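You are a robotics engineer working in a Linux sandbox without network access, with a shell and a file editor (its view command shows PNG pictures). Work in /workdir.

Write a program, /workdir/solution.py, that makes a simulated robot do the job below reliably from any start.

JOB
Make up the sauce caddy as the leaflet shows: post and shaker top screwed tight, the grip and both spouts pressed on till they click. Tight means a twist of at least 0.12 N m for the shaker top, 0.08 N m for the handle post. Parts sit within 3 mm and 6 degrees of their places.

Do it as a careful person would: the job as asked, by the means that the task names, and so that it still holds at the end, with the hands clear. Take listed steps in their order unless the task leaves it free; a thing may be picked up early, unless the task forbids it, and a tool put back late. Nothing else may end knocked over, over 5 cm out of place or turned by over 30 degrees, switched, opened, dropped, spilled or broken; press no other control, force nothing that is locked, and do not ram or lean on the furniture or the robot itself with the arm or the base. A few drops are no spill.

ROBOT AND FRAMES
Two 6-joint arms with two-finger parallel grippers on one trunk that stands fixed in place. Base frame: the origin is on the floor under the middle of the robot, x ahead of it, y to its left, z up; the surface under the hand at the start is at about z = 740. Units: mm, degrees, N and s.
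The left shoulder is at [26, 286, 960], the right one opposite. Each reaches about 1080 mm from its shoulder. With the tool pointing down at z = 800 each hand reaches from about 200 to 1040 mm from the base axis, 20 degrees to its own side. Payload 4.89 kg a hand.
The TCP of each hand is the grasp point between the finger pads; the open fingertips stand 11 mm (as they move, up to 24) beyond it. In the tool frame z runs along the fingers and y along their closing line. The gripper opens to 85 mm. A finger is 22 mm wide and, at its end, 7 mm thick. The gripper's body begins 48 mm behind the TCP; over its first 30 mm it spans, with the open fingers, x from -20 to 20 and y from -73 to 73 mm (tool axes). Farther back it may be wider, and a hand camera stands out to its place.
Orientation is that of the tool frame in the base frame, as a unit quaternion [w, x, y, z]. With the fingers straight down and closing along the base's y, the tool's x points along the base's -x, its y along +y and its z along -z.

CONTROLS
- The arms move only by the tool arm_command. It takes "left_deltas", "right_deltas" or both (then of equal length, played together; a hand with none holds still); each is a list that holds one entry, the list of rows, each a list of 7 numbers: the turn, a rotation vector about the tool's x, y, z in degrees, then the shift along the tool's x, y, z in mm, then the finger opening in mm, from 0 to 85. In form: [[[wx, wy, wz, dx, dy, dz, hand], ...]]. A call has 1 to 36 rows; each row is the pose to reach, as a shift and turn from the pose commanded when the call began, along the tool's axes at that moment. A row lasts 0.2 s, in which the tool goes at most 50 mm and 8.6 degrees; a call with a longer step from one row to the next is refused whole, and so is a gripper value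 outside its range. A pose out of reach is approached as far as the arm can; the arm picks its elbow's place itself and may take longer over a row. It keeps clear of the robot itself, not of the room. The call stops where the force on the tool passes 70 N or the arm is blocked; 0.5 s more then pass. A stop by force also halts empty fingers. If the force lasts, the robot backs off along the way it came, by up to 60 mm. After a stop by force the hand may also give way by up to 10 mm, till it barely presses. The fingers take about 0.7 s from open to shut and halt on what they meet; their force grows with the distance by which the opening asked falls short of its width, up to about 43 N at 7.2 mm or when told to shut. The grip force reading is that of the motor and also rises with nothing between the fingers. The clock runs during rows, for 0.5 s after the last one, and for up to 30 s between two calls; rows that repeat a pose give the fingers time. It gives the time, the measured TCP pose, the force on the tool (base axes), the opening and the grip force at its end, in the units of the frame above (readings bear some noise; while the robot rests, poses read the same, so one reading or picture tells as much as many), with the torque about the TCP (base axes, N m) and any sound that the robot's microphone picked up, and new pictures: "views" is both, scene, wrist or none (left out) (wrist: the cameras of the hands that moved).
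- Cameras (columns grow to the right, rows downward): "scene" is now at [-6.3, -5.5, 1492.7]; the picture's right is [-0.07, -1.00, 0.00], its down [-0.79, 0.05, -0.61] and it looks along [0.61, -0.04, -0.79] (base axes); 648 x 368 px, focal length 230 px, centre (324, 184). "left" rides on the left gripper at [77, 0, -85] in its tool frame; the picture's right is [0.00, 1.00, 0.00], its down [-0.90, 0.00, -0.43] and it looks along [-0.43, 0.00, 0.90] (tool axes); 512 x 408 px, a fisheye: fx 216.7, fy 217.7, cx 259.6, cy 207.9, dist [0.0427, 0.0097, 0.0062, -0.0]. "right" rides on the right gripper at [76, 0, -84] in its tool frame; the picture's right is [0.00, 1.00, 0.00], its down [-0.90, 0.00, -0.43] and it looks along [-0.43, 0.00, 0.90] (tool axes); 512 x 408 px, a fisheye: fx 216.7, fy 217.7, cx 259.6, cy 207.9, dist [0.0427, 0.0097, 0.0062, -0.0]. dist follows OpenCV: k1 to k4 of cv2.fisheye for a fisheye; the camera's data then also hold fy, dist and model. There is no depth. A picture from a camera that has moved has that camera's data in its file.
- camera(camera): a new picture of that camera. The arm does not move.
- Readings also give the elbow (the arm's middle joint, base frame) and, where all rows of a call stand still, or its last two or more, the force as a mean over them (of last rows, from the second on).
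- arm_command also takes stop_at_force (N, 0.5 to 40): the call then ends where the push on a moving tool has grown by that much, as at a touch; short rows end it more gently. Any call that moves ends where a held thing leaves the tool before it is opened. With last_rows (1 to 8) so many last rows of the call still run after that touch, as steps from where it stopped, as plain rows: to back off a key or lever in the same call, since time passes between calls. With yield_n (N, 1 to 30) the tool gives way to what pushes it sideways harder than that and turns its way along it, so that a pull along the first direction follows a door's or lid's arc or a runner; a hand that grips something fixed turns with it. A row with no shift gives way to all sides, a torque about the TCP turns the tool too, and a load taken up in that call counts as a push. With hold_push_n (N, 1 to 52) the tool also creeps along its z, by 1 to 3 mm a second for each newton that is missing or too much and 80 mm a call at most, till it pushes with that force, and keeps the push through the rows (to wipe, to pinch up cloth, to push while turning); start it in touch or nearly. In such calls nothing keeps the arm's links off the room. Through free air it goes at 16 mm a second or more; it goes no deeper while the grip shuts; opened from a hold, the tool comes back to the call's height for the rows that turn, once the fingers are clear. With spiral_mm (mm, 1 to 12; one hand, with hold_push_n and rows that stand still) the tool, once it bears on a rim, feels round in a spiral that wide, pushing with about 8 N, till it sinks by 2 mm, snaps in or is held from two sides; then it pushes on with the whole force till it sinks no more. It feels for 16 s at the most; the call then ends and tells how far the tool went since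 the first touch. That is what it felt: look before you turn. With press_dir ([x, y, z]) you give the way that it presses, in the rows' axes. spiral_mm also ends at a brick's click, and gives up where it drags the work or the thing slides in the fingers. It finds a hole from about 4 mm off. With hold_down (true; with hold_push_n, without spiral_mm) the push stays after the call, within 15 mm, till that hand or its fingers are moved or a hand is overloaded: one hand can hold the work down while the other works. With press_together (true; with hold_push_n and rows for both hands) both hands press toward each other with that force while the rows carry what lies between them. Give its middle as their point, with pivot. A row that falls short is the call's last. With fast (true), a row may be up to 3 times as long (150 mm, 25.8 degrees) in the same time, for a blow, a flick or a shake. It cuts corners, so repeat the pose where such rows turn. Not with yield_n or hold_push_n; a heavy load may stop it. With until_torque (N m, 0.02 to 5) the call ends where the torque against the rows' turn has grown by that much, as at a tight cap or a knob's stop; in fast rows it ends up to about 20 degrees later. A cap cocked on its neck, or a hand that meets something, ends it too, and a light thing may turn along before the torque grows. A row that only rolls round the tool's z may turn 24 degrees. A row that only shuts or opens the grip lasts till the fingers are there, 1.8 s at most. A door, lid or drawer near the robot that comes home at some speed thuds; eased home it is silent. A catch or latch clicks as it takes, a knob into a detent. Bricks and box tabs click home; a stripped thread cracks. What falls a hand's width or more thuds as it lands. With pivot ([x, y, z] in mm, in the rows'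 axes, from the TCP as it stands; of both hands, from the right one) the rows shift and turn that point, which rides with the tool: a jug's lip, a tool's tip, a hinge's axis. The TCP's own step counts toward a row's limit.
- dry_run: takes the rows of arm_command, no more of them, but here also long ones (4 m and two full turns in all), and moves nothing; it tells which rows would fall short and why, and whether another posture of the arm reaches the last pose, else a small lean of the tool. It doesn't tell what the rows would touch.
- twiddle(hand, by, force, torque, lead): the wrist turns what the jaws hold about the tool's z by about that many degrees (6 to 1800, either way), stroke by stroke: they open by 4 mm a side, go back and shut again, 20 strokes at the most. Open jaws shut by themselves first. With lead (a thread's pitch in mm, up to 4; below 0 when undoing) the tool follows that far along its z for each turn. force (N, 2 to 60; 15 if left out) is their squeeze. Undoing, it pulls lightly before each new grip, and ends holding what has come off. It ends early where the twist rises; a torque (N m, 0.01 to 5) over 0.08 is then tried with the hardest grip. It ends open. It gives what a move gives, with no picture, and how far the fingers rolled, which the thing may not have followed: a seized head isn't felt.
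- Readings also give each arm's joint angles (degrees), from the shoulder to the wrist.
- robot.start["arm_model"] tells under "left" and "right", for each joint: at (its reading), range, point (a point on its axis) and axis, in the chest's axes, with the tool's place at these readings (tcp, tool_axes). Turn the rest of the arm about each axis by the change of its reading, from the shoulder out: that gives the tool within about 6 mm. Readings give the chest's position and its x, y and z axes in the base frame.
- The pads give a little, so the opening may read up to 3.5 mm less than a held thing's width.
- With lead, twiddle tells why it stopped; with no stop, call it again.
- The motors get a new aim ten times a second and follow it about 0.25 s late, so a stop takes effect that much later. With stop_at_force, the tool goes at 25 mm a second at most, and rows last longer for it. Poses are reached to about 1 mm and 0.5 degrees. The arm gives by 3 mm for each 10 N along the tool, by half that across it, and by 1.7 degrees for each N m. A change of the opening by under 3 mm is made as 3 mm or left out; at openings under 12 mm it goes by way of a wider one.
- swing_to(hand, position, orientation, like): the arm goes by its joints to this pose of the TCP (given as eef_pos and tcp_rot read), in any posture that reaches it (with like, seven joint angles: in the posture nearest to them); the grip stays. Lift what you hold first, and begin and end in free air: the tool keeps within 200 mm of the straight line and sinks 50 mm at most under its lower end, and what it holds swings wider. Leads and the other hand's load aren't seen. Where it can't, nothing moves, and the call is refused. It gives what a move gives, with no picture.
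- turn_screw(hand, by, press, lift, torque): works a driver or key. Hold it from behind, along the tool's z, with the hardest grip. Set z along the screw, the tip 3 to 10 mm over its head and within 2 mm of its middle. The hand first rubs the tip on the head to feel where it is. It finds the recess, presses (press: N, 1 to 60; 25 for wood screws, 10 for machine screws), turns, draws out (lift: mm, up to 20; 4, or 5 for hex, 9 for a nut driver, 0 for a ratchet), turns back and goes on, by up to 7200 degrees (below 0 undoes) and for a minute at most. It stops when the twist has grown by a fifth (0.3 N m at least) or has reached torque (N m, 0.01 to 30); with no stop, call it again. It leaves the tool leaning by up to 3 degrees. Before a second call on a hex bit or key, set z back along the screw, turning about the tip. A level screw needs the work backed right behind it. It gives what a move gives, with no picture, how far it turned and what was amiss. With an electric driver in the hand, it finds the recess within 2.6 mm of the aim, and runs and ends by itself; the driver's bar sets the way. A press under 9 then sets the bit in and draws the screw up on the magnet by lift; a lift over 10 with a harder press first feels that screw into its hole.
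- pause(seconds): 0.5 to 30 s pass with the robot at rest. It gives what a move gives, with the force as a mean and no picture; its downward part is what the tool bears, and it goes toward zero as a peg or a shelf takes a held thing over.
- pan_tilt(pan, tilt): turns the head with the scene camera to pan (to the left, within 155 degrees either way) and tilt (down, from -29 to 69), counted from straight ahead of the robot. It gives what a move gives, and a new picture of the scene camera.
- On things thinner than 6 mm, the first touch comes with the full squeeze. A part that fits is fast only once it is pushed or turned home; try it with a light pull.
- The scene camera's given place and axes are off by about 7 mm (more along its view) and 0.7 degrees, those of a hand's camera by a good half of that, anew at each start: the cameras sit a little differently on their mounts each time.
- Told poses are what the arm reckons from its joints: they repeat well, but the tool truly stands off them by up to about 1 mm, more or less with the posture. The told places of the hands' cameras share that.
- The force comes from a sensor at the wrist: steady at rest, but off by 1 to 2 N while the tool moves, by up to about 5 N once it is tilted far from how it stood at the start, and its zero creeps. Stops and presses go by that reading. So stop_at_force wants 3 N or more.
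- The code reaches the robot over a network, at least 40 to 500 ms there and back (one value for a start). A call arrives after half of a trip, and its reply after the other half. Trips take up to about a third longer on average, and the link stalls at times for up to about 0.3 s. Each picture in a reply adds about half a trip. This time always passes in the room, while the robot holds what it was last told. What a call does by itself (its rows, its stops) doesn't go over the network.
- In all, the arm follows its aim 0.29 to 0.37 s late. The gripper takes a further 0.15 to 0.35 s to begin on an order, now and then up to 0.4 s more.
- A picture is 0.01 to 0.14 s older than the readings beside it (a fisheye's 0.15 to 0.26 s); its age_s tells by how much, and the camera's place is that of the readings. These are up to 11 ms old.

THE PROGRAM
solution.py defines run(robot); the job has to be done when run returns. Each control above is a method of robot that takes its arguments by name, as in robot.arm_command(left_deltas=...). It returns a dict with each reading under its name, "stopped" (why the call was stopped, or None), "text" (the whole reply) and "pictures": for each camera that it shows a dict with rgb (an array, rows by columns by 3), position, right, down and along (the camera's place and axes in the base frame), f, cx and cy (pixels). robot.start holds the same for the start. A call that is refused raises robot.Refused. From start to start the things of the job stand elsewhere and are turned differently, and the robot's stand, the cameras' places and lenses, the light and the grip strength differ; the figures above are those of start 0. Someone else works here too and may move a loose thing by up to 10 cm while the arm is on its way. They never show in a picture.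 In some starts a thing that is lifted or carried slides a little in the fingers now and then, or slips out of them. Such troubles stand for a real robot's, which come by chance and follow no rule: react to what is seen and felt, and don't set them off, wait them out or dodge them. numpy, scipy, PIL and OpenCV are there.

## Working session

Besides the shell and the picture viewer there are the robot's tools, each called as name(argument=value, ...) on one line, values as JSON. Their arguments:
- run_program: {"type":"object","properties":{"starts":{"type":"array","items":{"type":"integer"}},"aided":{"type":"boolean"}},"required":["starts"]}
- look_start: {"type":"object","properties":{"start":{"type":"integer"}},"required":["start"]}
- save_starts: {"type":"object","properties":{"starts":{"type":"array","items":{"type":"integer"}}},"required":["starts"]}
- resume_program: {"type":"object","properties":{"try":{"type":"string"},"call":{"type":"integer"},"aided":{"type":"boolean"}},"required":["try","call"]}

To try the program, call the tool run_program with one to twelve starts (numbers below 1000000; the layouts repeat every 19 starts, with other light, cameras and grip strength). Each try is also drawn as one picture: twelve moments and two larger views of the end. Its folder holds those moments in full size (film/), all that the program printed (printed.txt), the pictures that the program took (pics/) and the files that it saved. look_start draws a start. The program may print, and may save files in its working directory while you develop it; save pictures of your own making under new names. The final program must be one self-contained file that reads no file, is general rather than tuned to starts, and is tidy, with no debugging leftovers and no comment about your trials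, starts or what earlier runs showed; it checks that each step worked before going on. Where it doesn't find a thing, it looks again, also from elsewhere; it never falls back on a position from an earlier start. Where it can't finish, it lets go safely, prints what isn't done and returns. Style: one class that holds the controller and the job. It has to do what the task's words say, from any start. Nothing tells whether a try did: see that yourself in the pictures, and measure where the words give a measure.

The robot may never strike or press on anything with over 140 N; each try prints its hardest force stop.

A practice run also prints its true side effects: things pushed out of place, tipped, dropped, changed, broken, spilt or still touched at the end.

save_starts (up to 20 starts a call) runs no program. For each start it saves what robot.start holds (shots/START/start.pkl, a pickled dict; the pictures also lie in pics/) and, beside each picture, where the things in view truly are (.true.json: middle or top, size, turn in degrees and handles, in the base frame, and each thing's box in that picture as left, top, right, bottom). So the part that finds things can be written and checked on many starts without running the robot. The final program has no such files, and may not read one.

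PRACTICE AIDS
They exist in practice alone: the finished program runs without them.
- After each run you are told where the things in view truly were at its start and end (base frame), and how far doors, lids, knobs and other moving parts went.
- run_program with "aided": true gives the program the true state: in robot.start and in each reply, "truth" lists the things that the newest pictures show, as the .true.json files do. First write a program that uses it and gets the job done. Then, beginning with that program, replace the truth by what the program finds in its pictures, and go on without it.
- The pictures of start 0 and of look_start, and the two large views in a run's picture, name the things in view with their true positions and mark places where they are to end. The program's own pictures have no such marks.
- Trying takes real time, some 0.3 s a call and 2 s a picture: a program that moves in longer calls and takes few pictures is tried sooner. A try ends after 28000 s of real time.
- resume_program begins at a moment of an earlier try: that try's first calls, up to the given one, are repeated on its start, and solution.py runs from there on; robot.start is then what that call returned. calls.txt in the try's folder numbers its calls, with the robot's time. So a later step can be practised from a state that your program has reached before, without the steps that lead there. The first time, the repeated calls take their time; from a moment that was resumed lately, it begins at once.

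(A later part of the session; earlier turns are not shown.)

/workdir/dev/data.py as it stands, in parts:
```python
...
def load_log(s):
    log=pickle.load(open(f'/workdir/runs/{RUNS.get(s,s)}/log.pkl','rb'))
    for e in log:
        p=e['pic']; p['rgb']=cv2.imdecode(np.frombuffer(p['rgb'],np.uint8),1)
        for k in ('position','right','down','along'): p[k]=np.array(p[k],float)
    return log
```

```bash
cd /workdir && cat src/e_steps.py
```

```text
    # -------------------------------------------------------------------------------------------------------- steps

    def grasp(self, hand, name, width):
        found = self.fingers(hand, 0)
        if abs(found - width) > 2.5:
            self.mishaps.append((hand, self.pose(hand)))
            raise RuntimeError("the fingers closed to %.1f mm, not on the %s" % (found, PARTS[name].label))

    def reach_down(self, hand, name, pose):
        """Bring the open fingers down round a part."""
        if self.feel(hand, pose, force=6, step=5) and self.pose(hand)[2] > pose[2] + 2.5:
            self.mishaps.append((hand, pose))
            raise RuntimeError("the fingers met something over the " + PARTS[name].label)

    def take(self, hand, name, place):
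        """Note that a part is now in the hand, with its place in the tool's axes, and lift it."""
        position, axes = self.frame(hand)
        del self.places[name]
        self.handled.add(name)
        self.held = SimpleNamespace(hand=hand, name=name, place=((place[0] - position) @ axes, place[1] @ axes),
                                    width=self.reading[hand + "_gripper_width"], taken_at=self.pose(hand))
        self.rise(hand, 22)

    def held_place(self):
        position, axes = self.frame(self.held.hand)
        return position + axes @ self.held.place[0], axes @ self.held.place[1]

    def release(self, origin):
        """Open the fingers on a part that now stands at the given point."""
        held, self.held = self.held, None
        self.places[held.name] = (origin, Z)
        self.fingers(held.hand, held.width + 13)

    def stand_up(self, name):
        """Swing a lying part upright and set it down.  One that lies on its head takes two such swings."""
        plan = self.plan_stand(name)
        views = [self.look_at(plan.hand, middle_of(name, self.places[name]), plan.pick[3], 220)]
        self.confirm(name, views)
        plan = self.plan_stand(name)
        hand = plan.hand
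        self.fingers(hand, plan.width + 20)
        self.travel(hand, plan.pick + UP * (plan.width + 20))
        self.confirm(name, views + [self.look(hand)])
        self.reach_down(hand, name, plan.pick)
        self.grasp(hand, name, plan.width - 0.5)
        self.take(hand, name, self.places[name])
        self.travel(hand, plan.put + UP * 25)
        self.feel(hand, plan.put - UP * 12, step=4)
        self.release(np.r_[self.held_place()[0][:2], plan.spot[2]])
        away = self.pose(hand)
        away[:3] -= 45 * tool_axes(away)[:, 2]
        self.move(hand, away, step=15)
        if not plan.upright:
            del self.places[name]
            self.rise(hand, 40)
            self.survey()

    def fetch(self, name):
        """Pick up an upright part, centring it between the fingers from two sides."""
        spec, origin = PARTS[name], self.places[name][0]
        plan = self.plan_carry(name, origin, self.home(name))
        hand, views = plan.hand, []
        self.fingers(hand, spec.width + 18)
        for height in (50, 10):
            self.travel(hand, grasp_pose(name, origin + Z * (spec.height - spec.hold + height), plan.pick_yaw, plan.lean))
            views.append(self.look(hand))
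            origin = self.confirm(name, views)
        self.reach_down(hand, name, grasp_pose(name, origin, plan.pick_yaw, plan.lean))
        self.grasp(hand, name, spec.width)
        for turn in (90, -90, 70, -70, 50, -50):
            sweep = grasp_pose(name, origin, plan.pick_yaw + np.linspace(0, turn, 13), plan.lean)
            if self.clearance(hand, sweep, spec.width + 12, (name,)).min() > 5:
                self.fingers(hand, spec.width + 12)
                self.move(hand, *sweep[1:])
                self.grasp(hand, name, spec.width)
                break
        position, axes = self.frame(hand)
        self.take(hand, name, (np.r_[(position + axes[:, 2] * tip_reach(spec.width))[:2], origin[2]], Z))
        return plan

    def insert(self, name, plan):
        """Lower the held part onto or into its place, trying round about if it lands on a rim."""
        spec, hand = PARTS[name], plan.hand
        sink = spec.entry - (THREADS[name].length - 0.3 if name in THREADS else name in PRESSED)

        def pose_at(origin):
            return pose_with(self.held.place[0], origin, plan.put_yaw, plan.lean)

        self.travel(hand, pose_at(self.home(name) + Z * (spec.entry + 25)))
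        self.track_caddy(self.look(hand))
        target, shift, touches, self.heard = self.home(name), np.zeros(3), [], []
        if spec.host:
            target[:2] = (target[:2] + self.places[spec.host][0][:2]) / 2
        for _ in range(30):
            rim = max([0] + [touch[2] for touch in touches])
            self.move(hand, pose_at(target + shift + Z * (spec.entry + rim + 9)), step=15)
            self.feel(hand, pose_at(target + shift - Z * 5), force=5)
            if spec.host == "post" and len(touches) % 8 == 0 and self.held_place()[0][2] > target[2] + 6:
                self.push(hand, 8, spiral_mm=5)  # the post stands firm enough to be rubbed on; bottles would sway
                self.ease(hand)
            touch = self.held_place()[0] - target - Z * spec.entry
            if touch[2] < -spec.entry - 3.5:
                break
            if touch[2] < rim - 0.6 * sink:
                self.seated[name] = SimpleNamespace(fast=name not in (*PRESSED, *THREADS), turned=0.0, running=[])
                return
            touches.append(touch)
            shift = next_probe(touches, spec.play, sink)
            self.rise(hand, rim + 7 - touch[2])
        raise RuntimeError("the %s did not go into its place" % spec.label)

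    def press(self, name, forces):
        """Push on a cap, harder each time, till it clicks."""
        state = self.seated[name]
        for force in (None, *forces):
            if force and not state.fast:
                self.push(self.hand, force)
            state.fast = any("snap" in sound or "click" in sound for sound in self.heard)
        self.ease(self.hand)

    def press_from_above(self, name):
        """Press a cap home with the fingertips on its top, which takes more force than the grip can pass on."""
        spec = PARTS[name]
        shoulder = self.places[name][0] + Z * (spec.height if name == "grip" else 19)
        poses = np.vstack([tip_pose(shoulder, np.arange(-195, 196, 15.0), lean, 13) for lean in (0, 10, -10)])
        merits = {hand: self.merit(hand, poses, 13, (name, spec.host)) - abs(poses[:, 4]) / 2 for hand in HANDS}
        hand = max(HANDS, key=lambda hand: merits[hand].max() + 5 * (hand == self.hand))
        pose = poses[merits[hand].argmax()]
        self.fingers(hand, 13)
        self.travel(hand, pose + UP * 20)
        self.feel(hand, pose - UP * 5)
        self.press(name, (25, 33, 41, 47, 52))
        self.rise(hand, 25)
        if not self.seated[name].fast:
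            raise RuntimeError("the %s did not click" % spec.label)

    def screw(self, name):
        """Run a part down its thread stroke by stroke, till the twist has stayed high through two strokes."""
        spec, thread, state, centre = PARTS[name], THREADS[name], self.seated[name], self.places[name][0]
        strokes = self.plan_strokes(name, centre)
        hand, tight = strokes.hand, 0

        def poses_at(yaws):
            return grasp_pose(name, centre + Z * thread.length * max(0, 1 - state.turned / thread.turn), yaws, strokes.lean)

        self.fingers(hand, spec.width + 10)
        self.travel(hand, poses_at(strokes.first) + UP * (spec.height - spec.hold + 12))
        self.feel(hand, poses_at(strokes.first), force=6, step=5)
        while tight < 2:
            if state.turned > thread.turn + 900:
                raise RuntimeError("the %s does not get tight" % spec.label)
            self.grasp(hand, name, spec.width)
            final = tight > 0 or state.turned >= thread.turn
            sweep = min(strokes.sweep, 60 if final else thread.turn + 20 - state.turned)
            rest = self.twist(hand)
            self.push(hand, thread.final_push if final else thread.push, sweep)
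            state.turned, twist = state.turned + sweep, self.twist(hand) - rest
            if state.turned < thread.turn - 30:
                state.running.append(twist)
            tight = tight + 1 if twist - np.median(state.running) > thread.twist else 0
            self.ease(hand)
            self.fingers(hand, spec.width + 10)
            if tight < 2:
                yaws = np.linspace(strokes.first - sweep, strokes.first, int(np.ceil(sweep / 7.5)) + 1)
                self.move(hand, *poses_at(yaws[1:]))
        state.fast = True
        self.rise(hand, spec.height - spec.hold + 20)

    def fit(self, name):
        """Bring a part to its place and fasten it, going on from wherever an earlier attempt got to."""
        spec = PARTS[name]
        if name not in self.seated:
            for _ in range(3):
                if tilt_of(self.places[name]) > 20:
                    self.stand_up(name)
            if tilt_of(self.places[name]) > 20:
                raise RuntimeError("the %s does not stay upright" % spec.label)
            self.insert(name, self.fetch(name))
            if name in PRESSED:
                self.press(name, (12, 20))
            self.release(np.r_[self.held_place()[0][:2], self.home(name)[2]])
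            self.rise(self.hand, spec.height - spec.hold + 12)
        if not self.seated[name].fast:
            (self.screw if name in THREADS else self.press_from_above)(name)
        self.verify(name)

    def let_go(self):
        """Put a part that is still in the air back where it was taken, open the fingers and lift both hands clear."""
        if self.held and self.held.name in self.seated:
            self.places[self.held.name] = (self.home(self.held.name), Z)
        elif self.held:
            hand, pose = self.held.hand, self.held.taken_at
            with suppress(RuntimeError, self.robot.Refused):
                self.rise(hand, 25)
                self.travel(hand, pose + UP * 35)
                self.feel(hand, pose - UP * 10)
        self.held = None
        for hand in (self.hand, HANDS[self.hand == "left"]):
            with suppress(RuntimeError, self.robot.Refused):
                if self.opening[hand] == 0:
                    self.fingers(hand, self.reading[hand + "_gripper_width"] + 13)
                self.rise(hand, np.clip(1000 - self.pose(hand)[2], 0, 70))

    def remaining(self):
        return [name for name in PARTS if name not in self.seated or not self.seated[name].fast]

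    def run(self):
        """Survey, fit what is left and survey again, starting over after each setback."""
        stuck = []
        while stuck.count(self.remaining()) < 6 and self.setbacks < 20:
            try:
                self.survey()
                if not self.remaining():
                    break
                for name in self.remaining():
                    self.fit(name)
            except (RuntimeError, self.robot.Refused) as setback:
                print("Setback: %s." % setback)
                self.let_go()
                self.setbacks += 1
            stuck.append(self.remaining())
        for hand in HANDS:
            with suppress(RuntimeError, self.robot.Refused):
                if self.caddy is not None:
                    self.park(hand)
        left = ", ".join(PARTS[name].label for name in self.remaining())
        print("Not done: %s." % left if left else "The caddy is made up.")
```

```bash
cd /workdir && ls runs | tail -5; cat runs/029_start7/trace.txt | cut -c1-200 | head -220
```

```text
027_start8
027_start9
028_start0
029_start0
029_start7
== survey call 0 t 0.0 pic 0
    caddy 5 [436.7 -68.6   5.7] [-2.3 -2.2 -1.2 -0.  -0.3  0.1] 1833 0.38 ([436.0, -67.0, 761.0], -175.0)
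    caddy 5 [436.9 -66.8   5.5] [-2.5 -7.7  8.9 -1.1  0.4  0.1] 1675 0.40 ([436.0, -67.0, 761.0], -175.0)
    caddy 5 [436.7 -68.5 185.4] [-2.7 -0.4 -2.1  0.3 -0.2  0.1] 1834 0.92 ([436.0, -67.0, 761.0], -175.0)
    caddy 5 [436.6 -66.9 185.4] [-2.5 -4.8  8.3 -0.5  0.4  0.2] 1677 0.94 ([436.0, -67.0, 761.0], -175.0)
    find soy 10 645 [ 594.5 -106.8  794. ] tilt 0 0.52 0.49 err [ 0.5 -0.8  0. ] 0
    find vinegar 10 567 [ 576.5 -189.2  799. ] tilt 0 0.77 0.66 err [ 0.5 -1.2  0. ] 0
    find pot 10 489 [367.2  90.5 766. ] tilt 0 0.83 0.01 err [ 0.2 -0.5  0. ] 0
    find shaker 10 389 [470.   51.5 776.5] tilt 0 0.87 0.67 err [ 0.  -1.5  0.5] 0
    find picks 10 332 [559.2 172.2 776. ] tilt 0 0.91 0.62 err [ 0.2 -0.8  0. ] 0
    find lid 10 278 [ 380.8 -424.8  754. ] tilt 0 0.79 0.79 err [ 0.8 -0.8  0. ] 0
    find red 10 212 [ 501.5 -230.5  756.5] tilt 0 0.85 0.73 err [ 0.5 -1.5  0.5] 0
    find yellow 10 177 [441.5 175.2 756.5] tilt 0 0.84 0.00 err [ 0.5 -0.8  0.5] 0
    find post 10 145 [ 427.2 -319.   751.7] tilt 94 0.83 0.85 err [ 1.2 -1.   0.7] 95
    find top 10 86 [588.5   6.5 749. ] tilt 0 0.90 0.49 err [ 0.5 -1.5  0. ] 0
    find grip 10 56 [ 368.  -215.5  753. ] tilt 0 0.69 0.68 err [ 1.  -1.5  0. ] 0
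== stand post call 35 t 58.0 pic 14
    namespace(merit=np.float64(28.039090640589237), hand='right', pick=array([ 446.2, -320. ,  768.2,   -3. ,   15. ]), put=array([ 503.5, -323.7,  792.8,  -40. ,  -79.3]), width=np.float64(14.0), spo
    find post 1 25 [ 427.2 -319.   751.7] tilt 94 0.87 0.87 err [ 1.2 -1.   0.7] 95
    namespace(merit=np.float64(28.04056432239857), hand='right', pick=array([ 446.2, -319.7,  768.2,   -2. ,   15. ]), put=array([ 503.5, -323.7,  792.8,  -40. ,  -79.3]), width=np.float64(14.0), spot
    find post 2 25 [ 426.5 -318.2  751.7] tilt 94 0.86 0.86 err [ 0.5 -0.2  0.7] 95
    feel post True [  53.9 -216.2  -30. ] [-0.4, 1.9, 1.9]
== fetch post call 47 t 87.6 pic 16
    find post 1 25 [ 491.8 -315.2  813. ] tilt 0 0.77 0.77 err [-1.2 -0.2  0. ] 0
    find post 2 25 [ 491.1 -315.2  813. ] tilt 0 0.77 0.74 err [-1.9 -0.2  0. ] 0
== aim post call 58 t 106.8 pic 18
    namespace(merit=np.float64(33.85575660149796), hand='right', lean=0, pick_yaw=np.float64(0.0), put_yaw=np.float64(0.0))
    caddy 1 [436.5 -67.3 185.3] [] 295 0.99 ([436.0, -67.0, 761.0], -175.0)
    feel post True [ 0.1 -0.4 11.8] [0.1, 0.1, 0.0]
    feel post True [-0.   0.4  3.9] [-0.4, -0.8, 0.8]
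    namespace(merit=125.0, hand='right', lean=0, first=np.float64(115.0), sweep=180)
    push 6 turn 180 twist -0.010 call 72 t 138.0 right [440.  -97.2 907.8 -64.8  -0.2] F [-1.6, -1.4, 5.5] w 12.9 
    push 6 turn 180 twist -0.000 call 78 t 154.2 right [439.9 -97.8 906.6 -64.7   0.3] F [-0.6, -4.9, 5.5] w 12.9 
    push 6 turn 180 twist 0.030 call 84 t 170.2 right [439.6 -97.5 906.7 -65.1   0.1] F [-1.2, -1.1, 5.5] w 12.9 
    push 6 turn 180 twist 0.010 call 90 t 186.4 right [439.4 -97.6 906.2 -64.9   0. ] F [-0.9, -1.2, 7.6] w 12.9 
    push 6 turn 180 twist -0.000 call 96 t 202.6 right [439.7 -97.3 905.3 -65.   -0.2] F [-0.7, -1.1, 5.3] w 12.9 
    push 6 turn 180 twist 0.010 call 102 t 218.5 right [439.3 -97.4 905.1 -65.2   0.2] F [-1.5, -0.8, 4.8] w 12.9 
    push 6 turn 180 twist 0.009 call 108 t 234.6 right [439.7 -97.8 904.5 -64.8  -0.2] F [-2.1, -6.3, 8.0] w 12.9 
    push 6 turn 180 twist 0.140 call 114 t 250.7 right [439.6 -97.9 904.  -64.8  -0.5] F [0.3, -5.1, 5.9] w 12.9 
    push 6 turn 60 twist 0.170 call 120 t 263.6 right [439.7 -97.1 903.5  55.    0.3] F [0.4, -2.4, 4.2] w 12.9 
== verify post call 123 t 267.9 pic 19
    caddy 1 [437.1 -68.2 185.3] [] 352 1.00 ([437.0, -68.0, 761.0], -175.0)
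    shows post 1 0.76
== fetch grip call 125 t 269.3 pic 20
    find grip 1 25 [ 368.8 -215.5  753. ] tilt 0 0.82 0.82 err [ 1.8 -1.5  0. ] 0
    find grip 2 25 [ 368.  -215.5  753. ] tilt 0 0.87 0.87 err [ 1.  -1.5  0. ] 0
== aim grip call 137 t 292.4 pic 22
    namespace(merit=np.float64(32.73541654926932), hand='left', lean=0, pick_yaw=np.float64(0.0), put_yaw=np.float64(0.0))
    caddy 1 [436.9 -69.9 185.3] [] 291 1.00 ([437.0, -68.0, 761.0], -175.0)
    feel grip True [ 0.2 -0.5 11.1] [1.0, 0.5, 1.6]
    push 8 turn 0 twist -0.020 call 142 t 306.1 left [440.3 -97.3 938.5  -0.3   0. ] F [0.4, -0.1, 2.4] w 33.6 
    push 12 turn 0 twist -0.020 call 144 t 309.4 left [440.6 -98.  938.2  -0.3   0.1] F [-0.1, 1.6, 11.4] w 33.6 
    push 20 turn 0 twist -0.010 call 145 t 311.4 left [440.6 -98.1 938.2  -0.3   0.1] F [-1.9, 3.4, 20.0] w 33.6 
    push 25 turn 0 twist -0.000 call 152 t 322.7 left [440.9 -98.9 956.4  -0.3   0.5] F [-1.6, 3.0, 25.5] w 13.3 
    push 33 turn 0 twist -0.000 call 153 t 324.7 left [440.8 -99.2 956.   -0.3   0.5] F [-2.9, 4.7, 33.8] w 13.3 
    push 41 turn 0 twist 0.020 call 154 t 326.8 left [440.5 -98.9 955.1  -0.3   0.5] F [-3.8, 5.9, 42.1] w 13.6 snap
== verify grip call 156 t 329.2 pic 23
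    caddy 1 [436.6 -70.5 185.4] [] 337 0.99 ([437.0, -68.0, 761.0], -175.0)
    shows grip 1 0.81
== fetch soy call 158 t 330.8 pic 24
    find soy 1 25 [ 595.2 -107.5  794. ] tilt 0 0.51 0.51 err [ 1.2 -1.5  0. ] 0
    find soy 2 25 [ 596.  -106.8  794. ] tilt 0 0.49 0.47 err [ 2.  -0.8  0. ] 0
== aim soy call 169 t 347.6 pic 26
    namespace(merit=np.float64(34.0), hand='left', lean=0, pick_yaw=np.float64(0.0), put_yaw=np.float64(0.0))
    caddy 1 [437.6 -70.1 185.5] [] 275 1.00 ([437.0, -68.0, 761.0], -175.0)
    feel soy True [0.2 0.5 0. ] [1.2, 0.6, -0.7]
== verify soy call 175 t 358.6 pic 27
    caddy 1 [437.3 -70.  185.4] [] 275 0.99 ([437.0, -68.0, 761.0], -175.0)
    shows soy 1 0.23
Setback: the soy bottle is not seen in its place.
  in verify soy 177 left [532.7 -92.7 941.6  -0.2  -0.5] []
== survey call 179 t 363.1 pic 28
    caddy 10 [437.1 -69.3 185.4] [] 2364 0.82 ([437.0, -68.0, 761.0], -175.0)
    find vinegar 10 25 [ 576.5 -189.2  799. ] tilt 0 0.76 0.38 err [ 0.5 -1.2  0. ] 0
    find pot 10 25 [368.   90.5 766. ] tilt 0 0.84 0.67 err [ 1.  -0.5  0. ] 0
    find shaker 10 25 [470.   51.5 776.5] tilt 0 0.88 0.37 err [ 0.  -1.5  0.5] 0
    find picks 10 25 [559.2 172.2 776. ] tilt 0 0.89 0.10 err [ 0.2 -0.8  0. ] 0
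    find lid 10 25 [ 382.2 -424.8  754. ] tilt 0 0.82 0.80 err [ 2.2 -0.8  0. ] 0
    find red 10 25 [ 502.2 -230.5  756.5] tilt 0 0.86 0.71 err [ 1.2 -1.5  0.5] 0
    find yellow 10 25 [441.5 175.2 756.5] tilt 0 0.87 0.46 err [ 0.5 -0.8  0.5] 0
    find top 10 25 [589.2   7.2 749. ] tilt 0 0.93 0.03 err [ 1.2 -0.8  0. ] 0
    shows post 10 0.85
    shows grip 10 0.88
    shows soy 10 0.43
== fetch vinegar call 203 t 411.5 pic 38
    find vinegar 1 25 [ 577.2 -189.2  799. ] tilt 0 0.70 0.70 err [ 1.2 -1.2  0. ] 0
    find vinegar 2 25 [ 577.2 -189.2  799. ] tilt 0 0.71 0.69 err [ 1.2 -1.2  0. ] 0
== aim vinegar call 215 t 434.4 pic 40
    namespace(merit=np.float64(34.0), hand='left', lean=0, pick_yaw=np.float64(0.0), put_yaw=np.float64(0.0))
    caddy 1 [438.3 -69.8 185.6] [] 152 0.78 ([437.0, -68.0, 761.0], -175.0)
    feel vinegar True [ 0.3 -1.   0.2] [1.3, 0.6, -0.7]
== verify vinegar call 221 t 446.6 pic 41
    caddy 1 [437.4 -70.  185.6] [] 182 0.99 ([437.0, -68.0, 761.0], -175.0)
    shows vinegar 1 0.77
== fetch red call 223 t 448.2 pic 42
    find red 1 25 [ 502.2 -230.5  756.5] tilt 0 0.86 0.86 err [ 1.2 -1.5  0.5] 0
    find red 2 25 [ 503.  -229.8  756.5] tilt 0 0.89 0.87 err [ 2.  -0.8  0.5] 0
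== aim red call 234 t 466.6 pic 44
    namespace(merit=np.float64(34.0), hand='left', lean=0, pick_yaw=np.float64(0.0), put_yaw=np.float64(0.0))
    caddy 1 [437.2 -70.1 185.4] [] 202 1.00 ([437.0, -68.0, 761.0], -175.0)
    feel red True [0.2 0.2 9.9] [0.9, -0.1, 2.0]
    feel red True [-1.1  0.7 10.1] [0.6, 0.5, 1.7]
    feel red True [0.5 1.3 9.6] [0.8, 0.8, 1.2]
    feel red True [1.6 1.4 8.3] [1.1, 0.8, 0.9]
    feel red True [2.  1.2 9. ] [1.0, 0.4, 1.1]
    feel red True [1.7 2.2 1.2] [0.4, 0.5, 1.4]
    push 12 turn 0 twist -0.000 call 254 t 496.1 left [509.7 -92.1 876.1   0.1   0. ] F [0.0, 1.4, 11.1] w 27.6 
    push 20 turn 0 twist -0.000 call 255 t 498.1 left [509.7 -92.3 876.    0.1   0.2] F [-0.2, 1.8, 19.4] w 27.6 
    push 25 turn 0 twist -0.011 call 262 t 510.2 left [510.2 -93.2 889.8  -0.    0.7] F [-1.5, 3.3, 25.4] w 13.6 
    push 33 turn 0 twist 0.001 call 263 t 512.9 left [510.7 -93.3 889.5   0.5   0.3] F [-1.0, 1.3, 32.0] w 11.9 snap
== verify red call 265 t 515.2 pic 45
    caddy 1 [436.8 -70.5 185.3] [] 225 0.99 ([437.0, -68.0, 761.0], -175.0)
    shows red 1 0.74
== fetch yellow call 267 t 516.9 pic 46
    find yellow 1 25 [441.5 176.8 756.5] tilt 0 0.89 0.89 err [0.5 0.8 0.5] 0
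    find yellow 2 25 [442.2 176.  756.5] tilt 0 0.91 0.90 err [1.2 0.  0.5] 0
== aim yellow call 279 t 541.4 pic 48
    namespace(merit=np.float64(33.8802769989857), hand='right', lean=0, pick_yaw=np.float64(0.0), put_yaw=np.float64(0.0))
    caddy 1 [437.6 -68.1 185.5] [] 145 0.84 ([437.0, -68.0, 761.0], -175.0)
    feel yellow True [ 0.8 -0.4  9.8] [-0.1, 0.3, 1.4]
    feel yellow True [-1.  -0.8  9.5] [-0.2, 0.1, 1.5]
    feel yellow True [0.2 1.1 8.3] [-0.5, 0.2, 0.3]
    feel yellow True [0.3 1.3 1. ] [-0.4, 0.1, 1.5]
    push 12 turn 0 twist -0.000 call 293 t 564.0 right [ 372.9 -105.1  886.1   -0.1   -0.1] F [-1.4, -0.3, 11.1] w 28.0 
    push 20 turn 0 twist 0.000 call 294 t 566.1 right [ 372.8 -104.9  885.9   -0.1    0.2] F [-0.9, -1.2, 20.7] w 28.0 
    push 25 turn 0 twist 0.010 call 301 t 577.8 right [ 372.8 -105.4  899.4   -0.1    0.5] F [-2.1, -2.1, 22.8] w 13.3 snap
== verify yellow call 303 t 580.2 pic 49
    caddy 1 [438.  -68.3 185.4] [] 221 0.98 ([437.0, -68.0, 761.0], -175.0)
    shows yellow 1 0.87
== fetch pot call 305 t 581.9 pic 50
    find pot 1 25 [369.5  89.8 766. ] tilt 0 0.84 0.84 err [ 2.5 -1.2  0. ] 0
    find pot 2 25 [369.5  89.  766. ] tilt 0 0.85 0.84 err [ 2.5 -2.   0. ] 0
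== aim pot call 317 t 604.7 pic 52
    namespace(merit=np.float64(29.706431746432337), hand='left', lean=0, pick_yaw=np.float64(0.0), put_yaw=np.float64(-120.0))
    caddy 1 [437.6 -71.9 186.9] [] 71 0.60 ([437.0, -68.0, 761.0], -175.0)
    feel pot True [ 0.1  0.3 -0.1] [0.7, 0.6, 0.8]
== verify pot call 324 t 620.5 pic 53
    caddy 1 [437.8 -70.2 185.5] [] 166 0.93 ([437.0, -68.0, 761.0], -175.0)
    shows pot 1 0.83
== fetch shaker call 326 t 622.4 pic 54
    find shaker 1 25 [471.5  51.5 776.5] tilt 0 0.91 0.91 err [ 1.5 -1.5  0.5] 0
    find shaker 2 25 [471.5  51.5 776.5] tilt 0 0.92 0.92 err [ 1.5 -1.5  0.5] 0
== aim shaker call 337 t 642.6 pic 56
    namespace(merit=np.float64(28.402423468657453), hand='left', lean=12, pick_yaw=np.float64(0.0), put_yaw=np.float64(-135.0))
    caddy 1 [437.3 -70.3 185.5] [] 108 0.74 ([437.0, -68.0, 761.0], -175.0)
    feel shaker True [-0.1  0.8 18.5] [0.8, 1.8, 0.8]
    feel shaker True [ 0.6 -1.2 20.1] [0.8, 1.3, 0.9]
    feel shaker True [-1.1  1.1  0. ] [1.2, 0.4, 0.9]
== verify shaker call 350 t 667.0 pic 57
    caddy 1 [437.  -70.1 185.2] [] 123 0.99 ([437.0, -68.0, 761.0], -175.0)
    shows shaker 1 0.72
== fetch picks call 352 t 669.1 pic 58
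    find picks 1 25 [560.8 172.2 776. ] tilt 0 0.83 0.83 err [ 1.8 -0.8  0. ] 0
    find picks 2 25 [560.8 172.2 776. ] tilt 0 0.85 0.83 err [ 1.8 -0.8  0. ] 0
== aim picks call 363 t 689.4 pic 60
    namespace(merit=np.float64(28.93712997404765), hand='left', lean=0, pick_yaw=np.float64(0.0), put_yaw=np.float64(-45.0))
    caddy 1 [438.9 -72.6 185.3] [] 78 0.92 ([437.0, -68.0, 761.0], -175.0)
    feel picks True [ 0.7 -0.  19. ] [0.4, 1.2, 0.6]
    feel picks True [-0.9  0.7 17.7] [-0.3, 3.4, -0.3]
    feel picks True [-1.6  0.2 18.7] [0.8, 1.3, 0.5]
    feel picks True [-0.7  1.8 -0.3] [0.7, 0.7, 0.9]
== verify picks call 378 t 714.2 pic 61
    caddy 1 [436.7 -70.5 185.4] [] 75 0.99 ([437.0, -68.0, 761.0], -175.0)
    shows picks 1 0.54
== fetch top call 380 t 715.9 pic 62
    find top 1 25 [589.2   7.2 749. ] tilt 0 0.91 0.91 err [ 1.2 -0.8  0. ] 0
    find top 2 25 [590.    7.2 749. ] tilt 0 0.93 0.90 err [ 2.  -0.8  0. ] 0
== aim top call 391 t 735.4 pic 64
    namespace(merit=np.float64(29.509851328286125), hand='left', lean=12, pick_yaw=np.float64(0.0), put_yaw=np.float64(-135.0))
    caddy 1 [437.3 -70.5 185.8] [] 89 0.86 ([437.0, -68.0, 761.0], -175.0)
    feel top True [-0.4  0.9  5.1] [0.5, 0.6, 1.6]
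    namespace(merit=115.0, hand='left', lean=20, first=np.float64(-25.0), sweep=np.float64(115.0))
    push 10 turn 115 twist 0.144 call 402 t 760.8 left [ 441.   -34.7  845.2 -139.9   20.2] F [-1.2, 1.6, 9.9] w 34.6 
    push 10 turn 115 twist 0.133 call 407 t 773.6 left [ 441.6  -33.5  844.1 -139.7   20.2] F [1.9, 2.2, 9.8] w 34.6 
    push 10 turn 115 twist 0.143 call 412 t 786.4 left [ 441.   -34.7  843.5 -139.6   20.4] F [-0.1, 2.2, 10.3] w 34.3 
    push 10 turn 115 twist 0.097 call 417 t 798.2 left [ 441.   -35.   841.7 -140.    20.2] F [-2.1, 1.7, 10.5] w 34.6 
    push 10 turn 100 twist 0.204 call 422 t 810.7 left [ 440.2  -32.7  841.  -124.6   19.7] F [2.0, 4.3, 9.3] w 34.6 
    push 20 turn 60 twist 0.154 call 427 t 821.5 left [434.6 -31.2 836.5 -84.5  20.4] F [0.2, 1.9, 18.7] w 34.6 
    push 20 turn 60 twist 0.201 call 432 t 831.4 left [434.9 -32.  838.4 -84.7  20.6] F [-0.2, 2.6, 18.0] w 34.6 
    push 20 turn 60 twist 0.153 call 437 t 841.0 left [435.  -30.7 838.  -84.8  21. ] F [-1.1, 1.6, 19.3] w 34.3 
    push 20 turn 60 twist 0.065 call 442 t 850.9 left [435.2 -31.8 837.  -84.9  20.7] F [-0.8, 0.6, 15.8] w 34.6 
    push 20 turn 60 twist 0.218 call 447 t 860.7 left [434.9 -32.2 839.7 -84.6  20.7] F [-1.0, 1.4, 18.8] w 34.3 
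    push 20 turn 60 twist 0.107 call 452 t 870.4 left [435.2 -31.6 836.6 -84.8  20.6] F [-0.2, 1.2, 19.2] w 34.6 
    push 20 turn 60 twist 0.103 call 457 t 879.3 left [434.9 -31.6 838.4 -84.7  20.4] F [0.1, 1.8, 17.7] w 34.6 
    push 20 turn 60 twist 0.234 call 462 t 889.0 left [434.9 -31.5 838.5 -84.6  20.4] F [-0.9, 4.9, 18.9] w 34.6 
    push 20 turn 60 twist 0.056 call 467 t 897.9 left [435.1 -31.4 836.7 -84.7  20.6] F [-0.3, 2.2, 16.6] w 34.6 
    push 20 turn 60 twist 0.141 call 472 t 907.0 left [435.1 -31.6 839.2 -84.7  21.3] F [1.0, 1.7, 20.8] w 34.6 
    push 20 turn 60 twist 0.225 call 477 t 916.9 left [435.4 -32.3 838.  -84.8  20.4] F [-1.8, 2.4, 17.9] w 34.6 
    push 20 turn 60 twist 0.147 call 482 t 925.7 left [434.7 -31.2 836.  -84.5  20.4] F [1.2, 4.8, 18.5] w 34.3 
    push 20 turn 60 twist 0.123 call 487 t 934.8 left [435.  -31.5 838.1 -84.7  20.6] F [-0.1, 1.4, 17.9] w 34.6 
    push 20 turn 60 twist 0.104 call 492 t 944.3 left [435.6 -31.6 838.7 -85.   20.1] F [-2.1, 2.9, 18.4] w 34.6 
    push 20 turn 60 twist 0.201 call 497 t 954.2 left [435.  -32.  836.  -84.7  20.2] F [-0.1, 3.7, 18.5] w 34.3 
Setback: the shaker top does not get tight.
  in aim top 500 left [426.5 -36.  841.4 -25.1  20. ] []
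== survey call 502 t 962.2 pic 65
    caddy 10 [437.  -69.3 185.5] [] 590 0.62 ([437.0, -68.0, 761.0], -175.0)
    shows post 10 0.84
    shows grip 10 0.86
    shows soy 10 0.33
    find lid 10 25 [ 381.5 -425.5  754. ] tilt 0 0.79 0.78 err [ 1.5 -1.5  0. ] 0
    shows vinegar 10 0.71
    shows red 10 0.81
    shows yellow 10 0.90
    shows pot 10 0.82
    shows shaker 10 0.49
    shows picks 10 0.51
    shows top 10 0.86
    namespace(merit=np.float64(115.0), hand='right', lean=20, first=np.float64(-25.0), sweep=np.float64(100.0))
Setback: the shaker top does not get tight.
  in survey 531 right [427.2 -35.  841.1 -25.1  20. ] []
== survey call 533 t 1025.7 pic 75
    caddy 10 [437.  -69.8 185.2] [] 653 0.68 ([437.0, -68.0, 761.0], -175.0)
    shows post 10 0.85
    shows grip 10 0.88
    shows soy 10 0.37
    shows vinegar 10 0.71
    shows red 10 0.83
    shows yellow 10 0.91
    shows pot 10 0.82
    shows shaker 10 0.45
```

```bash
cd /workdir/dev && cat tight.py data.py viz.py t_show.py; python3 - <<'E'
from data import *
for r in ('029_start7','029_start0'):
    L=load_log(r)
    last=None
    for i,e in enumerate(L):
        t=e['truth']
        k=tuple((t[n]['yaw'],t[n]['centre'][2]) if n in t else None for n in ('shaker top','pepper shaker','handle post','wooden caddy'))
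        if k!=last: print(r,i,e['tag'],k)
        last=k
    print(L[-1]['truth']['shaker top'])
E
grep -A22 'aim top' ../runs/029_start0/trace.txt
```

```text
import pickle,sys,glob
for d in sys.argv[1:]:
    try: log=pickle.load(open(d+'/log.pkl','rb'))
    except Exception: continue
    out=[d]
    for n,a,b in (('post','handle post','wooden caddy'),('top','shaker top','pepper shaker')):
        A=[e for e in log if e['tag']=='aim '+n]; B=[e for e in log if e['tag']=='verify '+n]
        if A and B:
            r=lambda e:e['truth'][a]['yaw']-e['truth'][b]['yaw']
            tot={'post':1440,'top':540}[n]
            out.append('%s %+.0f (host turned %.0f)'%(n,(r(A[-1])-r(B[-1])-tot+180)%360-180,(A[-1]['truth'][b]['yaw']-B[-1]['truth'][b]['yaw']+60)%360-60))
    print(*out)
import pickle,sys,glob,os
sys.path.insert(0,'/workdir'); sys.path.insert(0,'/workdir/dev')
import numpy as np, cv2
np.set_printoptions(suppress=True,precision=2,linewidth=200)
RUNS={0:'022_start0',**{s:f'023_start{s}' for s in range(1,7)},**{s:f'027_start{s}' for s in range(7,19)}}
FULL={'soy':'soy bottle','vinegar':'vinegar bottle','pot':'chilli pot','shaker':'pepper shaker','picks':'toothpick holder','lid':'chilli pot lid','post':'handle post','grip':'handle grip','red':'red spout','yellow':'yellow spout','top':'shaker top'}
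def load_log(s):
    log=pickle.load(open(f'/workdir/runs/{RUNS.get(s,s)}/log.pkl','rb'))
    for e in log:
        p=e['pic']; p['rgb']=cv2.imdecode(np.frombuffer(p['rgb'],np.uint8),1)
        for k in ('position','right','down','along'): p[k]=np.array(p[k],float)
    return log
import cv2, numpy as np, pickle, json, glob
def load(png):
    c=json.load(open(png[:-4]+'.json'))
    c={k:(np.array(v) if isinstance(v,list) else v) for k,v in c.items()}
    c['rgb']=cv2.imread(png)[:,:,::-1].copy(); return c
def proj(c,P):
    d=np.asarray(P,float)-c['position']
    x,y,z=d@c['right'],d@c['down'],d@c['along']
    if c.get('model')=='fisheye':
        r=np.hypot(x,y)+1e-9; t=np.arctan2(r,z); k=c['dist']
        td=t*(1+k[0]*t**2+k[1]*t**4+k[2]*t**6+k[3]*t**8)
        return np.stack([c['cx']+c['f']*td*x/r,c['cy']+c['fy']*td*y/r],-1)
    return np.stack([c['cx']+c['f']*x/z,c['cy']+c['f']*y/z],-1)
def plane(c,o,ex,ey,w,h,s):
    u,v=np.meshgrid(np.arange(int(w*s))/s-w/2,np.arange(int(h*s))/s-h/2)
    P=np.asarray(o,float)+u[...,None]*np.asarray(ex)+v[...,None]*np.asarray(ey)
    m=proj(c,P).astype(np.float32)
    return cv2.remap(c['rgb'],m[...,0],m[...,1],cv2.INTER_CUBIC)
def save(n,im): cv2.imwrite(n,im[:,:,::-1])
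def grid(ims,n):
    ims=list(ims)
    while len(ims)%n: ims.append(ims[0]*0)
    return np.vstack([np.hstack(ims[i:i+n]) for i in range(0,len(ims),n)])
def pinhole(c,target,half,px=480,up=(0,0,1)):
    d=np.asarray(target,float)-c['position']; d/=np.linalg.norm(d)
    if abs(d[2])>0.9: up=-c['down']
    ex=np.cross(d,up); ex/=np.linalg.norm(ex); ey=np.cross(d,ex)
    return plane(c,target,ex,ey,2*half,2*half,px/(2*half))[:px,:px]
from data import *
import viz
s=int(sys.argv[1]); log=load_log(s)
idx=[int(x) for x in sys.argv[2].split(',')] if len(sys.argv)>2 else range(12)
ims=[]
for i in idx:
    e=log[i]; im=e['pic']['rgb'].copy(); cv2.putText(im,'%d %s %s'%(i,e['hand'],e['tag']),(5,15),0,.5,(255,255,0),1); ims.append(im)
viz.save('/tmp/a.png',viz.grid(ims,4 if len(ims)>6 else 3))
029_start7 0 survey ((-30.0, 749.0), (-147.0, 776.0), (177.0, 751.0), (-175.0, 761.0))
029_start7 16 fetch post ((-30.0, 749.0), (-147.0, 776.0), (-42.0, 813.0), (-175.0, 761.0))
029_start7 18 aim post ((-30.0, 749.0), (-147.0, 776.0), (-132.0, 880.0), (-175.0, 761.0))
029_start7 19 verify post ((-30.0, 749.0), (-147.0, 776.0), (-132.0, 843.0), (-175.0, 761.0))
029_start7 56 aim shaker ((-30.0, 749.0), (-12.0, 831.0), (-132.0, 843.0), (-175.0, 761.0))
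029_start7 57 verify shaker ((-30.0, 749.0), (-13.0, 786.0), (-132.0, 843.0), (-175.0, 761.0))
029_start7 64 aim top ((-75.0, 857.0), (-13.0, 786.0), (-132.0, 843.0), (-175.0, 761.0))
029_start7 65 survey ((16.0, 823.0), (-101.0, 786.0), (-132.0, 843.0), (-175.0, 761.0))
{'name': 'shaker top', 'centre': [435.0, -39.0, 823.0], 'size': [35.0, 35.0, 18.0], 'yaw': 16.0, 'tilt': 0, 'foot_top_z': [814.0, 832.0]}
029_start0 0 survey ((-170.0, 749.0), (20.0, 776.0), (98.0, 751.0), (-90.0, 761.0))
029_start0 16 fetch post ((-170.0, 749.0), (20.0, 776.0), (99.0, 843.0), (-90.0, 761.0))
029_start0 18 aim post ((-170.0, 749.0), (20.0, 776.0), (8.0, 880.0), (-90.0, 761.0))
029_start0 19 verify post ((-170.0, 749.0), (20.0, 776.0), (8.0, 843.0), (-90.0, 761.0))
029_start0 46 aim shaker ((-170.0, 749.0), (-25.0, 831.0), (8.0, 843.0), (-90.0, 761.0))
029_start0 47 verify shaker ((-170.0, 749.0), (-24.0, 786.0), (8.0, 843.0), (-90.0, 761.0))
029_start0 54 aim top ((100.0, 857.0), (-24.0, 786.0), (8.0, 843.0), (-90.0, 761.0))
029_start0 55 verify top ((-152.0, 823.0), (-103.0, 786.0), (8.0, 843.0), (-90.0, 761.0))
{'name': 'shaker top', 'centre': [501.0, -10.0, 823.0], 'size': [35.0, 35.0, 18.0], 'yaw': -152.0, 'tilt': 0, 'foot_top_z': [814.0, 832.0]}
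== aim top call 318 t 559.6 pic 54
    namespace(merit=np.float64(30.211765130065537), hand='right', lean=12, pick_yaw=np.float64(0.0), put_yaw=np.float64(0.0))
    caddy 1 [531.8  -9.9 269.9] [] 59 0.98 ([531.0, -11.0, 761.0], -90.0)
    feel top True [ 1.  -0.2  8.7] [-0.5, -0.7, 0.4]
    feel top True [0.3 0.2 5.3] [-0.1, -0.4, -0.4]
    namespace(merit=115.0, hand='right', lean=20, first=np.float64(55.0), sweep=np.float64(115.0))
    push 10 turn 115 twist 0.090 call 332 t 585.6 right [497.3  -2.6 844.6 -59.9  20.2] F [-1.6, -1.9, 10.3] w 34.8 
    push 10 turn 115 twist 0.101 call 337 t 596.8 right [497.2  -2.2 844.1 -60.   20.3] F [-2.8, -0.4, 10.1] w 34.8 
    push 10 turn 115 twist 0.034 call 342 t 608.5 right [497.6  -2.1 843.7 -59.7  20.2] F [-1.9, 1.7, 9.4] w 34.8 
    push 10 turn 115 twist 0.040 call 347 t 620.1 right [497.3  -2.1 841.9 -59.9  20.8] F [-2.7, -0.4, 10.8] w 34.8 
    push 10 turn 100 twist 0.199 call 352 t 631.2 right [495.5  -3.7 841.6 -44.7  20.2] F [-3.2, -0.9, 12.6] w 34.8 
    push 20 turn 60 twist 0.183 call 357 t 641.3 right [493.8  -8.3 838.4  -4.6  20.9] F [-1.4, -3.0, 19.2] w 34.8 
== verify top call 360 t 644.9 pic 55
    caddy 1 [532.1 -10.2 269.7] [] 67 0.97 ([531.0, -11.0, 761.0], -90.0)
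    shows top 1 0.92
== fetch lid call 362 t 646.6 pic 56
    find lid 1 25 [ 458.8 -291.   754. ] tilt 0 0.86 0.86 err [1.8 1.  0. ] 0
    find lid 2 25 [ 458.8 -291.   754. ] tilt 0 0.84 0.80 err [1.8 1.  0. ] 0
== aim lid call 374 t 668.0 pic 58
    namespace(merit=np.float64(34.0), hand='left', lean=0, pick_yaw=np.float64(0.0), put_yaw=np.float64(0.0))
    caddy 1 [532.1 -10.4 269.7] [] 60 0.98 ([531.0, -11.0, 761.0], -90.0)
    feel lid True [ 0.6  0.  -0.1] [0.1, 0.1, 0.9]
== verify lid call 380 t 677.9 pic 59
```

```bash
cd /workdir && ls runs | tr '\n' ' '; for f in dev/e*.py; do echo "--- $f $(wc -l < $f) $(grep -c -i 'torque\|twist' $f)"; done; cd dev; python3 tight.py ../runs/022* ../runs/023* ../runs/027*
```

```text
002_start17 003_start0 004_start0 005_start0 006_start0 007_start0 008_start0 009_start0 010_start0 011_start0 012_start0 013_start0 014_start0 015_start0 016_start0 017_start0 018_start0 019_start0 020_start0 021_start0 022_start0 022_start1 023_start1 023_start2 023_start3 023_start4 023_start5 023_start6 024_start4 025_start4 026_start4 027_start10 027_start11 027_start12 027_start13 027_start14 027_start15 027_start16 027_start17 027_start18 027_start7 027_start8 027_start9 028_start0 029_start0 029_start7 --- dev/e1.py 19 0
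--- dev/e10.py 38 1
--- dev/e11.py 12 1
--- dev/e12.py 28 1
--- dev/e13.py 19 1
--- dev/e2.py 30 0
--- dev/e3.py 39 0
--- dev/e4.py 44 2
--- dev/e5.py 31 0
--- dev/e6.py 15 1
--- dev/e7.py 19 0
--- dev/e8.py 19 0
--- dev/e9.py 20 0
--- dev/e_peck.py 27 1
--- dev/e_self.py 20 0
../runs/022_start0 post +0 (host turned 1) top +0 (host turned 78)
../runs/022_start1
../runs/023_start1 post +1 (host turned 1) top +0 (host turned 191)
../runs/023_start2 post +0 (host turned 0) top +4 (host turned 132)
../runs/023_start3 post +1 (host turned 0)
../runs/023_start4 post +0 (host turned 3)
../runs/023_start5 post +0 (host turned 0) top -6 (host turned 82)
../runs/023_start6 post +1 (host turned 1)
../runs/027_start10 post +0 (host turned 0)
../runs/027_start11
../runs/027_start12 post +0 (host turned 1) top +0 (host turned 115)
../runs/027_start13 post +0 (host turned 0) top +1 (host turned 133)
../runs/027_start14 post -1 (host turned 0) top +0 (host turned 122)
../runs/027_start15
../runs/027_start16
../runs/027_start17
../runs/027_start18 post +0 (host turned 0) top -1 (host turned -11)
../runs/027_start7
../runs/027_start8
../runs/027_start9 post +1 (host turned 0) top +0 (host turned 126)
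```

```bash
cd /workdir && for s in 023_start1 023_start2 023_start3 027_start8 027_start9 027_start10 027_start11 027_start12; do echo $s; grep -i -h 'stroke\|twist' runs/$s/printed.txt runs/$s/trace.txt 2>/dev/null| tail -8 | cut -c1-170; done
```

```text
023_start1
    stroke top turned 120 twist -0.055 t 706.2 left [ 561.6 -111.2  845.5  -60.1   20.6] F [-0.8, -1.9, 10.0] w 34.7 
    stroke top turned 240 twist -0.061 t 719.0 left [ 561.7 -110.9  843.8  -60.2   20.9] F [0.2, -2.5, 10.1] w 34.7 
    stroke top turned 360 twist -0.062 t 731.1 left [ 562.  -110.6  843.5  -59.7   20.5] F [0.3, -2.4, 11.1] w 34.7 
    stroke top turned 480 twist -0.035 t 744.3 left [ 562.1 -110.7  841.9  -60.2   20.7] F [0.7, -2.6, 10.1] w 34.4 
    stroke top turned 560 twist 0.036 t 755.4 left [ 557.9 -114.5  840.2  -19.7   20.5] F [-1.0, -2.2, 11.2] w 34.7 
    stroke top turned 620 twist 0.129 t 765.1 left [ 559.  -118.6  840.9    0.6   20.6] F [-0.3, -2.2, 19.2] w 34.4 
    stroke top turned 680 twist 0.209 t 774.8 left [ 558.2 -118.   834.1    0.1   21.1] F [2.4, -5.7, 18.2] w 34.4 
    stroke top turned 740 twist 0.146 t 784.4 left [ 557.9 -117.5  833.3    0.6   20.6] F [1.6, -3.1, 14.7] w 34.4 
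023_start2
    stroke post turned 1500 twist 0.140 t 264.3 left [737.6  -0.1 903.4   8.   -0. ] F [-0.5, -0.2, 6.2] w 12.7 
    stroke top turned 125 twist -0.121 t 683.1 left [673.7   9.8 845.  -64.8  20.4] F [-0.8, 2.6, 9.8] w 34.9 
    stroke top turned 250 twist -0.069 t 696.2 left [673.5  10.  843.9 -65.2  20.2] F [1.3, 1.8, 8.1] w 34.9 
    stroke top turned 375 twist -0.073 t 710.0 left [673.6   9.3 842.  -65.   20.4] F [0.6, 1.3, 10.9] w 34.9 
    stroke top turned 500 twist -0.060 t 723.4 left [673.5   8.9 841.2 -65.   20.5] F [-1.5, -1.0, 10.4] w 34.9 
    stroke top turned 560 twist 0.085 t 734.9 left [669.7   3.  841.6   0.2  19.6] F [-0.7, -1.0, 9.0] w 34.9 
    stroke top turned 620 twist 0.175 t 745.5 left [669.7   2.3 840.1   0.5  21. ] F [-1.1, 1.3, 19.2] w 34.4 
    stroke top turned 680 twist 0.157 t 756.3 left [668.2   2.3 835.9   0.3  21.2] F [-1.8, 4.3, 18.8] w 34.9 
023_start3
    stroke post turned 360 twist 0.000 t 138.7 left [ 727.7  -30.8  907.4 -114.9   -0.4] F [2.3, 2.2, 4.8] w 12.8 
    stroke post turned 540 twist 0.010 t 155.4 left [ 729.   -30.5  906.4 -114.9   -0.3] F [1.8, 2.4, 4.6] w 12.8 
    stroke post turned 720 twist 0.021 t 171.9 left [ 729.3  -29.9  906.  -115.2   -0.1] F [1.5, 6.5, 6.7] w 12.8 
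    stroke post turned 900 twist 0.010 t 188.8 left [ 728.6  -30.   906.2 -114.9   -0.5] F [2.5, 4.2, 5.6] w 12.8 
    stroke post turned 1080 twist 0.010 t 205.4 left [ 728.6  -30.9  905.6 -114.9   -0. ] F [2.2, 3.0, 5.4] w 12.8 
    stroke post turned 1260 twist 0.010 t 221.5 left [ 728.7  -30.6  905.3 -114.9   -0.4] F [2.5, 4.6, 5.8] w 12.8 
    stroke post turned 1440 twist 0.150 t 238.2 left [ 728.5  -31.4  904.4 -114.5   -0.3] F [0.6, 2.5, 5.9] w 12.8 
    stroke post turned 1500 twist 0.150 t 251.4 left [727.7 -31.7 902.5   5.3   0.1] F [1.6, 0.7, 5.0] w 12.8 
027_start8
027_start9
    stroke post turned 1500 twist 0.160 t 252.7 left [675.5 -18.5 903.3   5.4   0. ] F [0.6, 0.4, 4.7] w 12.8 
    stroke top turned 115 twist -0.082 t 668.5 left [613.5 -13.7 845.6 -54.5  20.4] F [-1.1, -2.6, 9.5] w 34.8 
    stroke top turned 230 twist -0.079 t 680.9 left [612.9 -13.3 843.7 -55.   19.9] F [-2.1, 0.0, 9.6] w 34.8 
    stroke top turned 345 twist -0.015 t 694.0 left [612.8 -13.3 843.  -54.8  20. ] F [-2.0, -1.0, 8.9] w 34.8 
    stroke top turned 460 twist -0.009 t 706.9 left [613.4 -13.8 842.5 -54.9  20.4] F [-3.7, -1.7, 8.7] w 34.8 
    stroke top turned 560 twist 0.037 t 718.8 left [611.4 -14.7 841.6 -39.8  20.1] F [0.2, -2.0, 10.7] w 34.8 
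    stroke top turned 620 twist 0.174 t 729.5 left [610.4 -19.6 840.    0.6  20.5] F [-2.7, -0.1, 20.5] w 34.8 
    stroke top turned 680 twist 0.184 t 738.8 left [610.  -20.  837.1   0.4  20.4] F [-2.7, 1.9, 17.0] w 34.8 
027_start10
    stroke post turned 360 twist 0.030 t 164.4 left [ 406.   -43.5  907.4 -129.9   -0.1] F [-1.3, 1.3, 7.1] w 12.8 
    stroke post turned 540 twist 0.000 t 180.3 left [ 406.1  -43.5  906.7 -130.3    0.1] F [-0.5, 0.6, 4.5] w 12.8 
    stroke post turned 720 twist 0.020 t 196.4 left [ 405.5  -43.9  906.2 -130.3   -0.2] F [-1.2, 1.5, 4.5] w 12.8 
    stroke post turned 900 twist -0.010 t 212.1 left [ 406.4  -43.   905.5 -129.9    0.2] F [0.7, 4.6, 3.9] w 12.8 
    stroke post turned 1080 twist -0.000 t 228.4 left [ 405.5  -43.5  905.1 -129.9   -0.3] F [-0.7, 1.2, 4.5] w 12.8 
    stroke post turned 1260 twist 0.001 t 244.7 left [ 405.8  -43.8  905.2 -129.8    0.3] F [-0.8, 5.2, 7.0] w 12.8 
    stroke post turned 1440 twist 0.130 t 260.6 left [ 405.7  -43.6  904.2 -129.7    0. ] F [-1.6, 2.2, 6.4] w 12.8 
    stroke post turned 1500 twist 0.150 t 273.8 left [406.4 -43.9 903.2  -9.6   0.3] F [-0.9, 1.5, 6.3] w 12.8 
027_start11
027_start12
    stroke post turned 1500 twist 0.140 t 264.0 left [710.2 -36.  903.2   5.5   0.1] F [-0.2, 0.0, 5.5] w 12.9 
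    stroke top turned 110 twist -0.015 t 653.0 left [648.8 -52.8 845.  -35.1  20.2] F [-0.7, -1.5, 8.8] w 34.7 
    stroke top turned 220 twist -0.029 t 666.4 left [648.5 -52.6 844.4 -34.6  20.6] F [0.7, -2.5, 8.7] w 34.7 
    stroke top turned 330 twist 0.002 t 679.9 left [647.7 -53.1 843.3 -34.5  20.4] F [-0.2, -0.6, 8.8] w 34.7 
    stroke top turned 440 twist -0.012 t 693.2 left [648.1 -52.2 842.4 -34.8  20.1] F [0.8, -1.8, 8.8] w 34.7 
    stroke top turned 550 twist 0.005 t 706.4 left [647.9 -51.3 841.  -35.2  20.7] F [-1.3, -0.1, 8.0] w 34.7 
    stroke top turned 610 twist 0.243 t 718.6 left [646.5 -58.8 839.   15.7  20.8] F [-4.1, 2.2, 18.2] w 34.7 
    stroke top turned 670 twist 0.187 t 729.3 left [647.  -58.3 835.5  15.5  20.5] F [-2.6, 1.1, 17.5] w 34.3 
```

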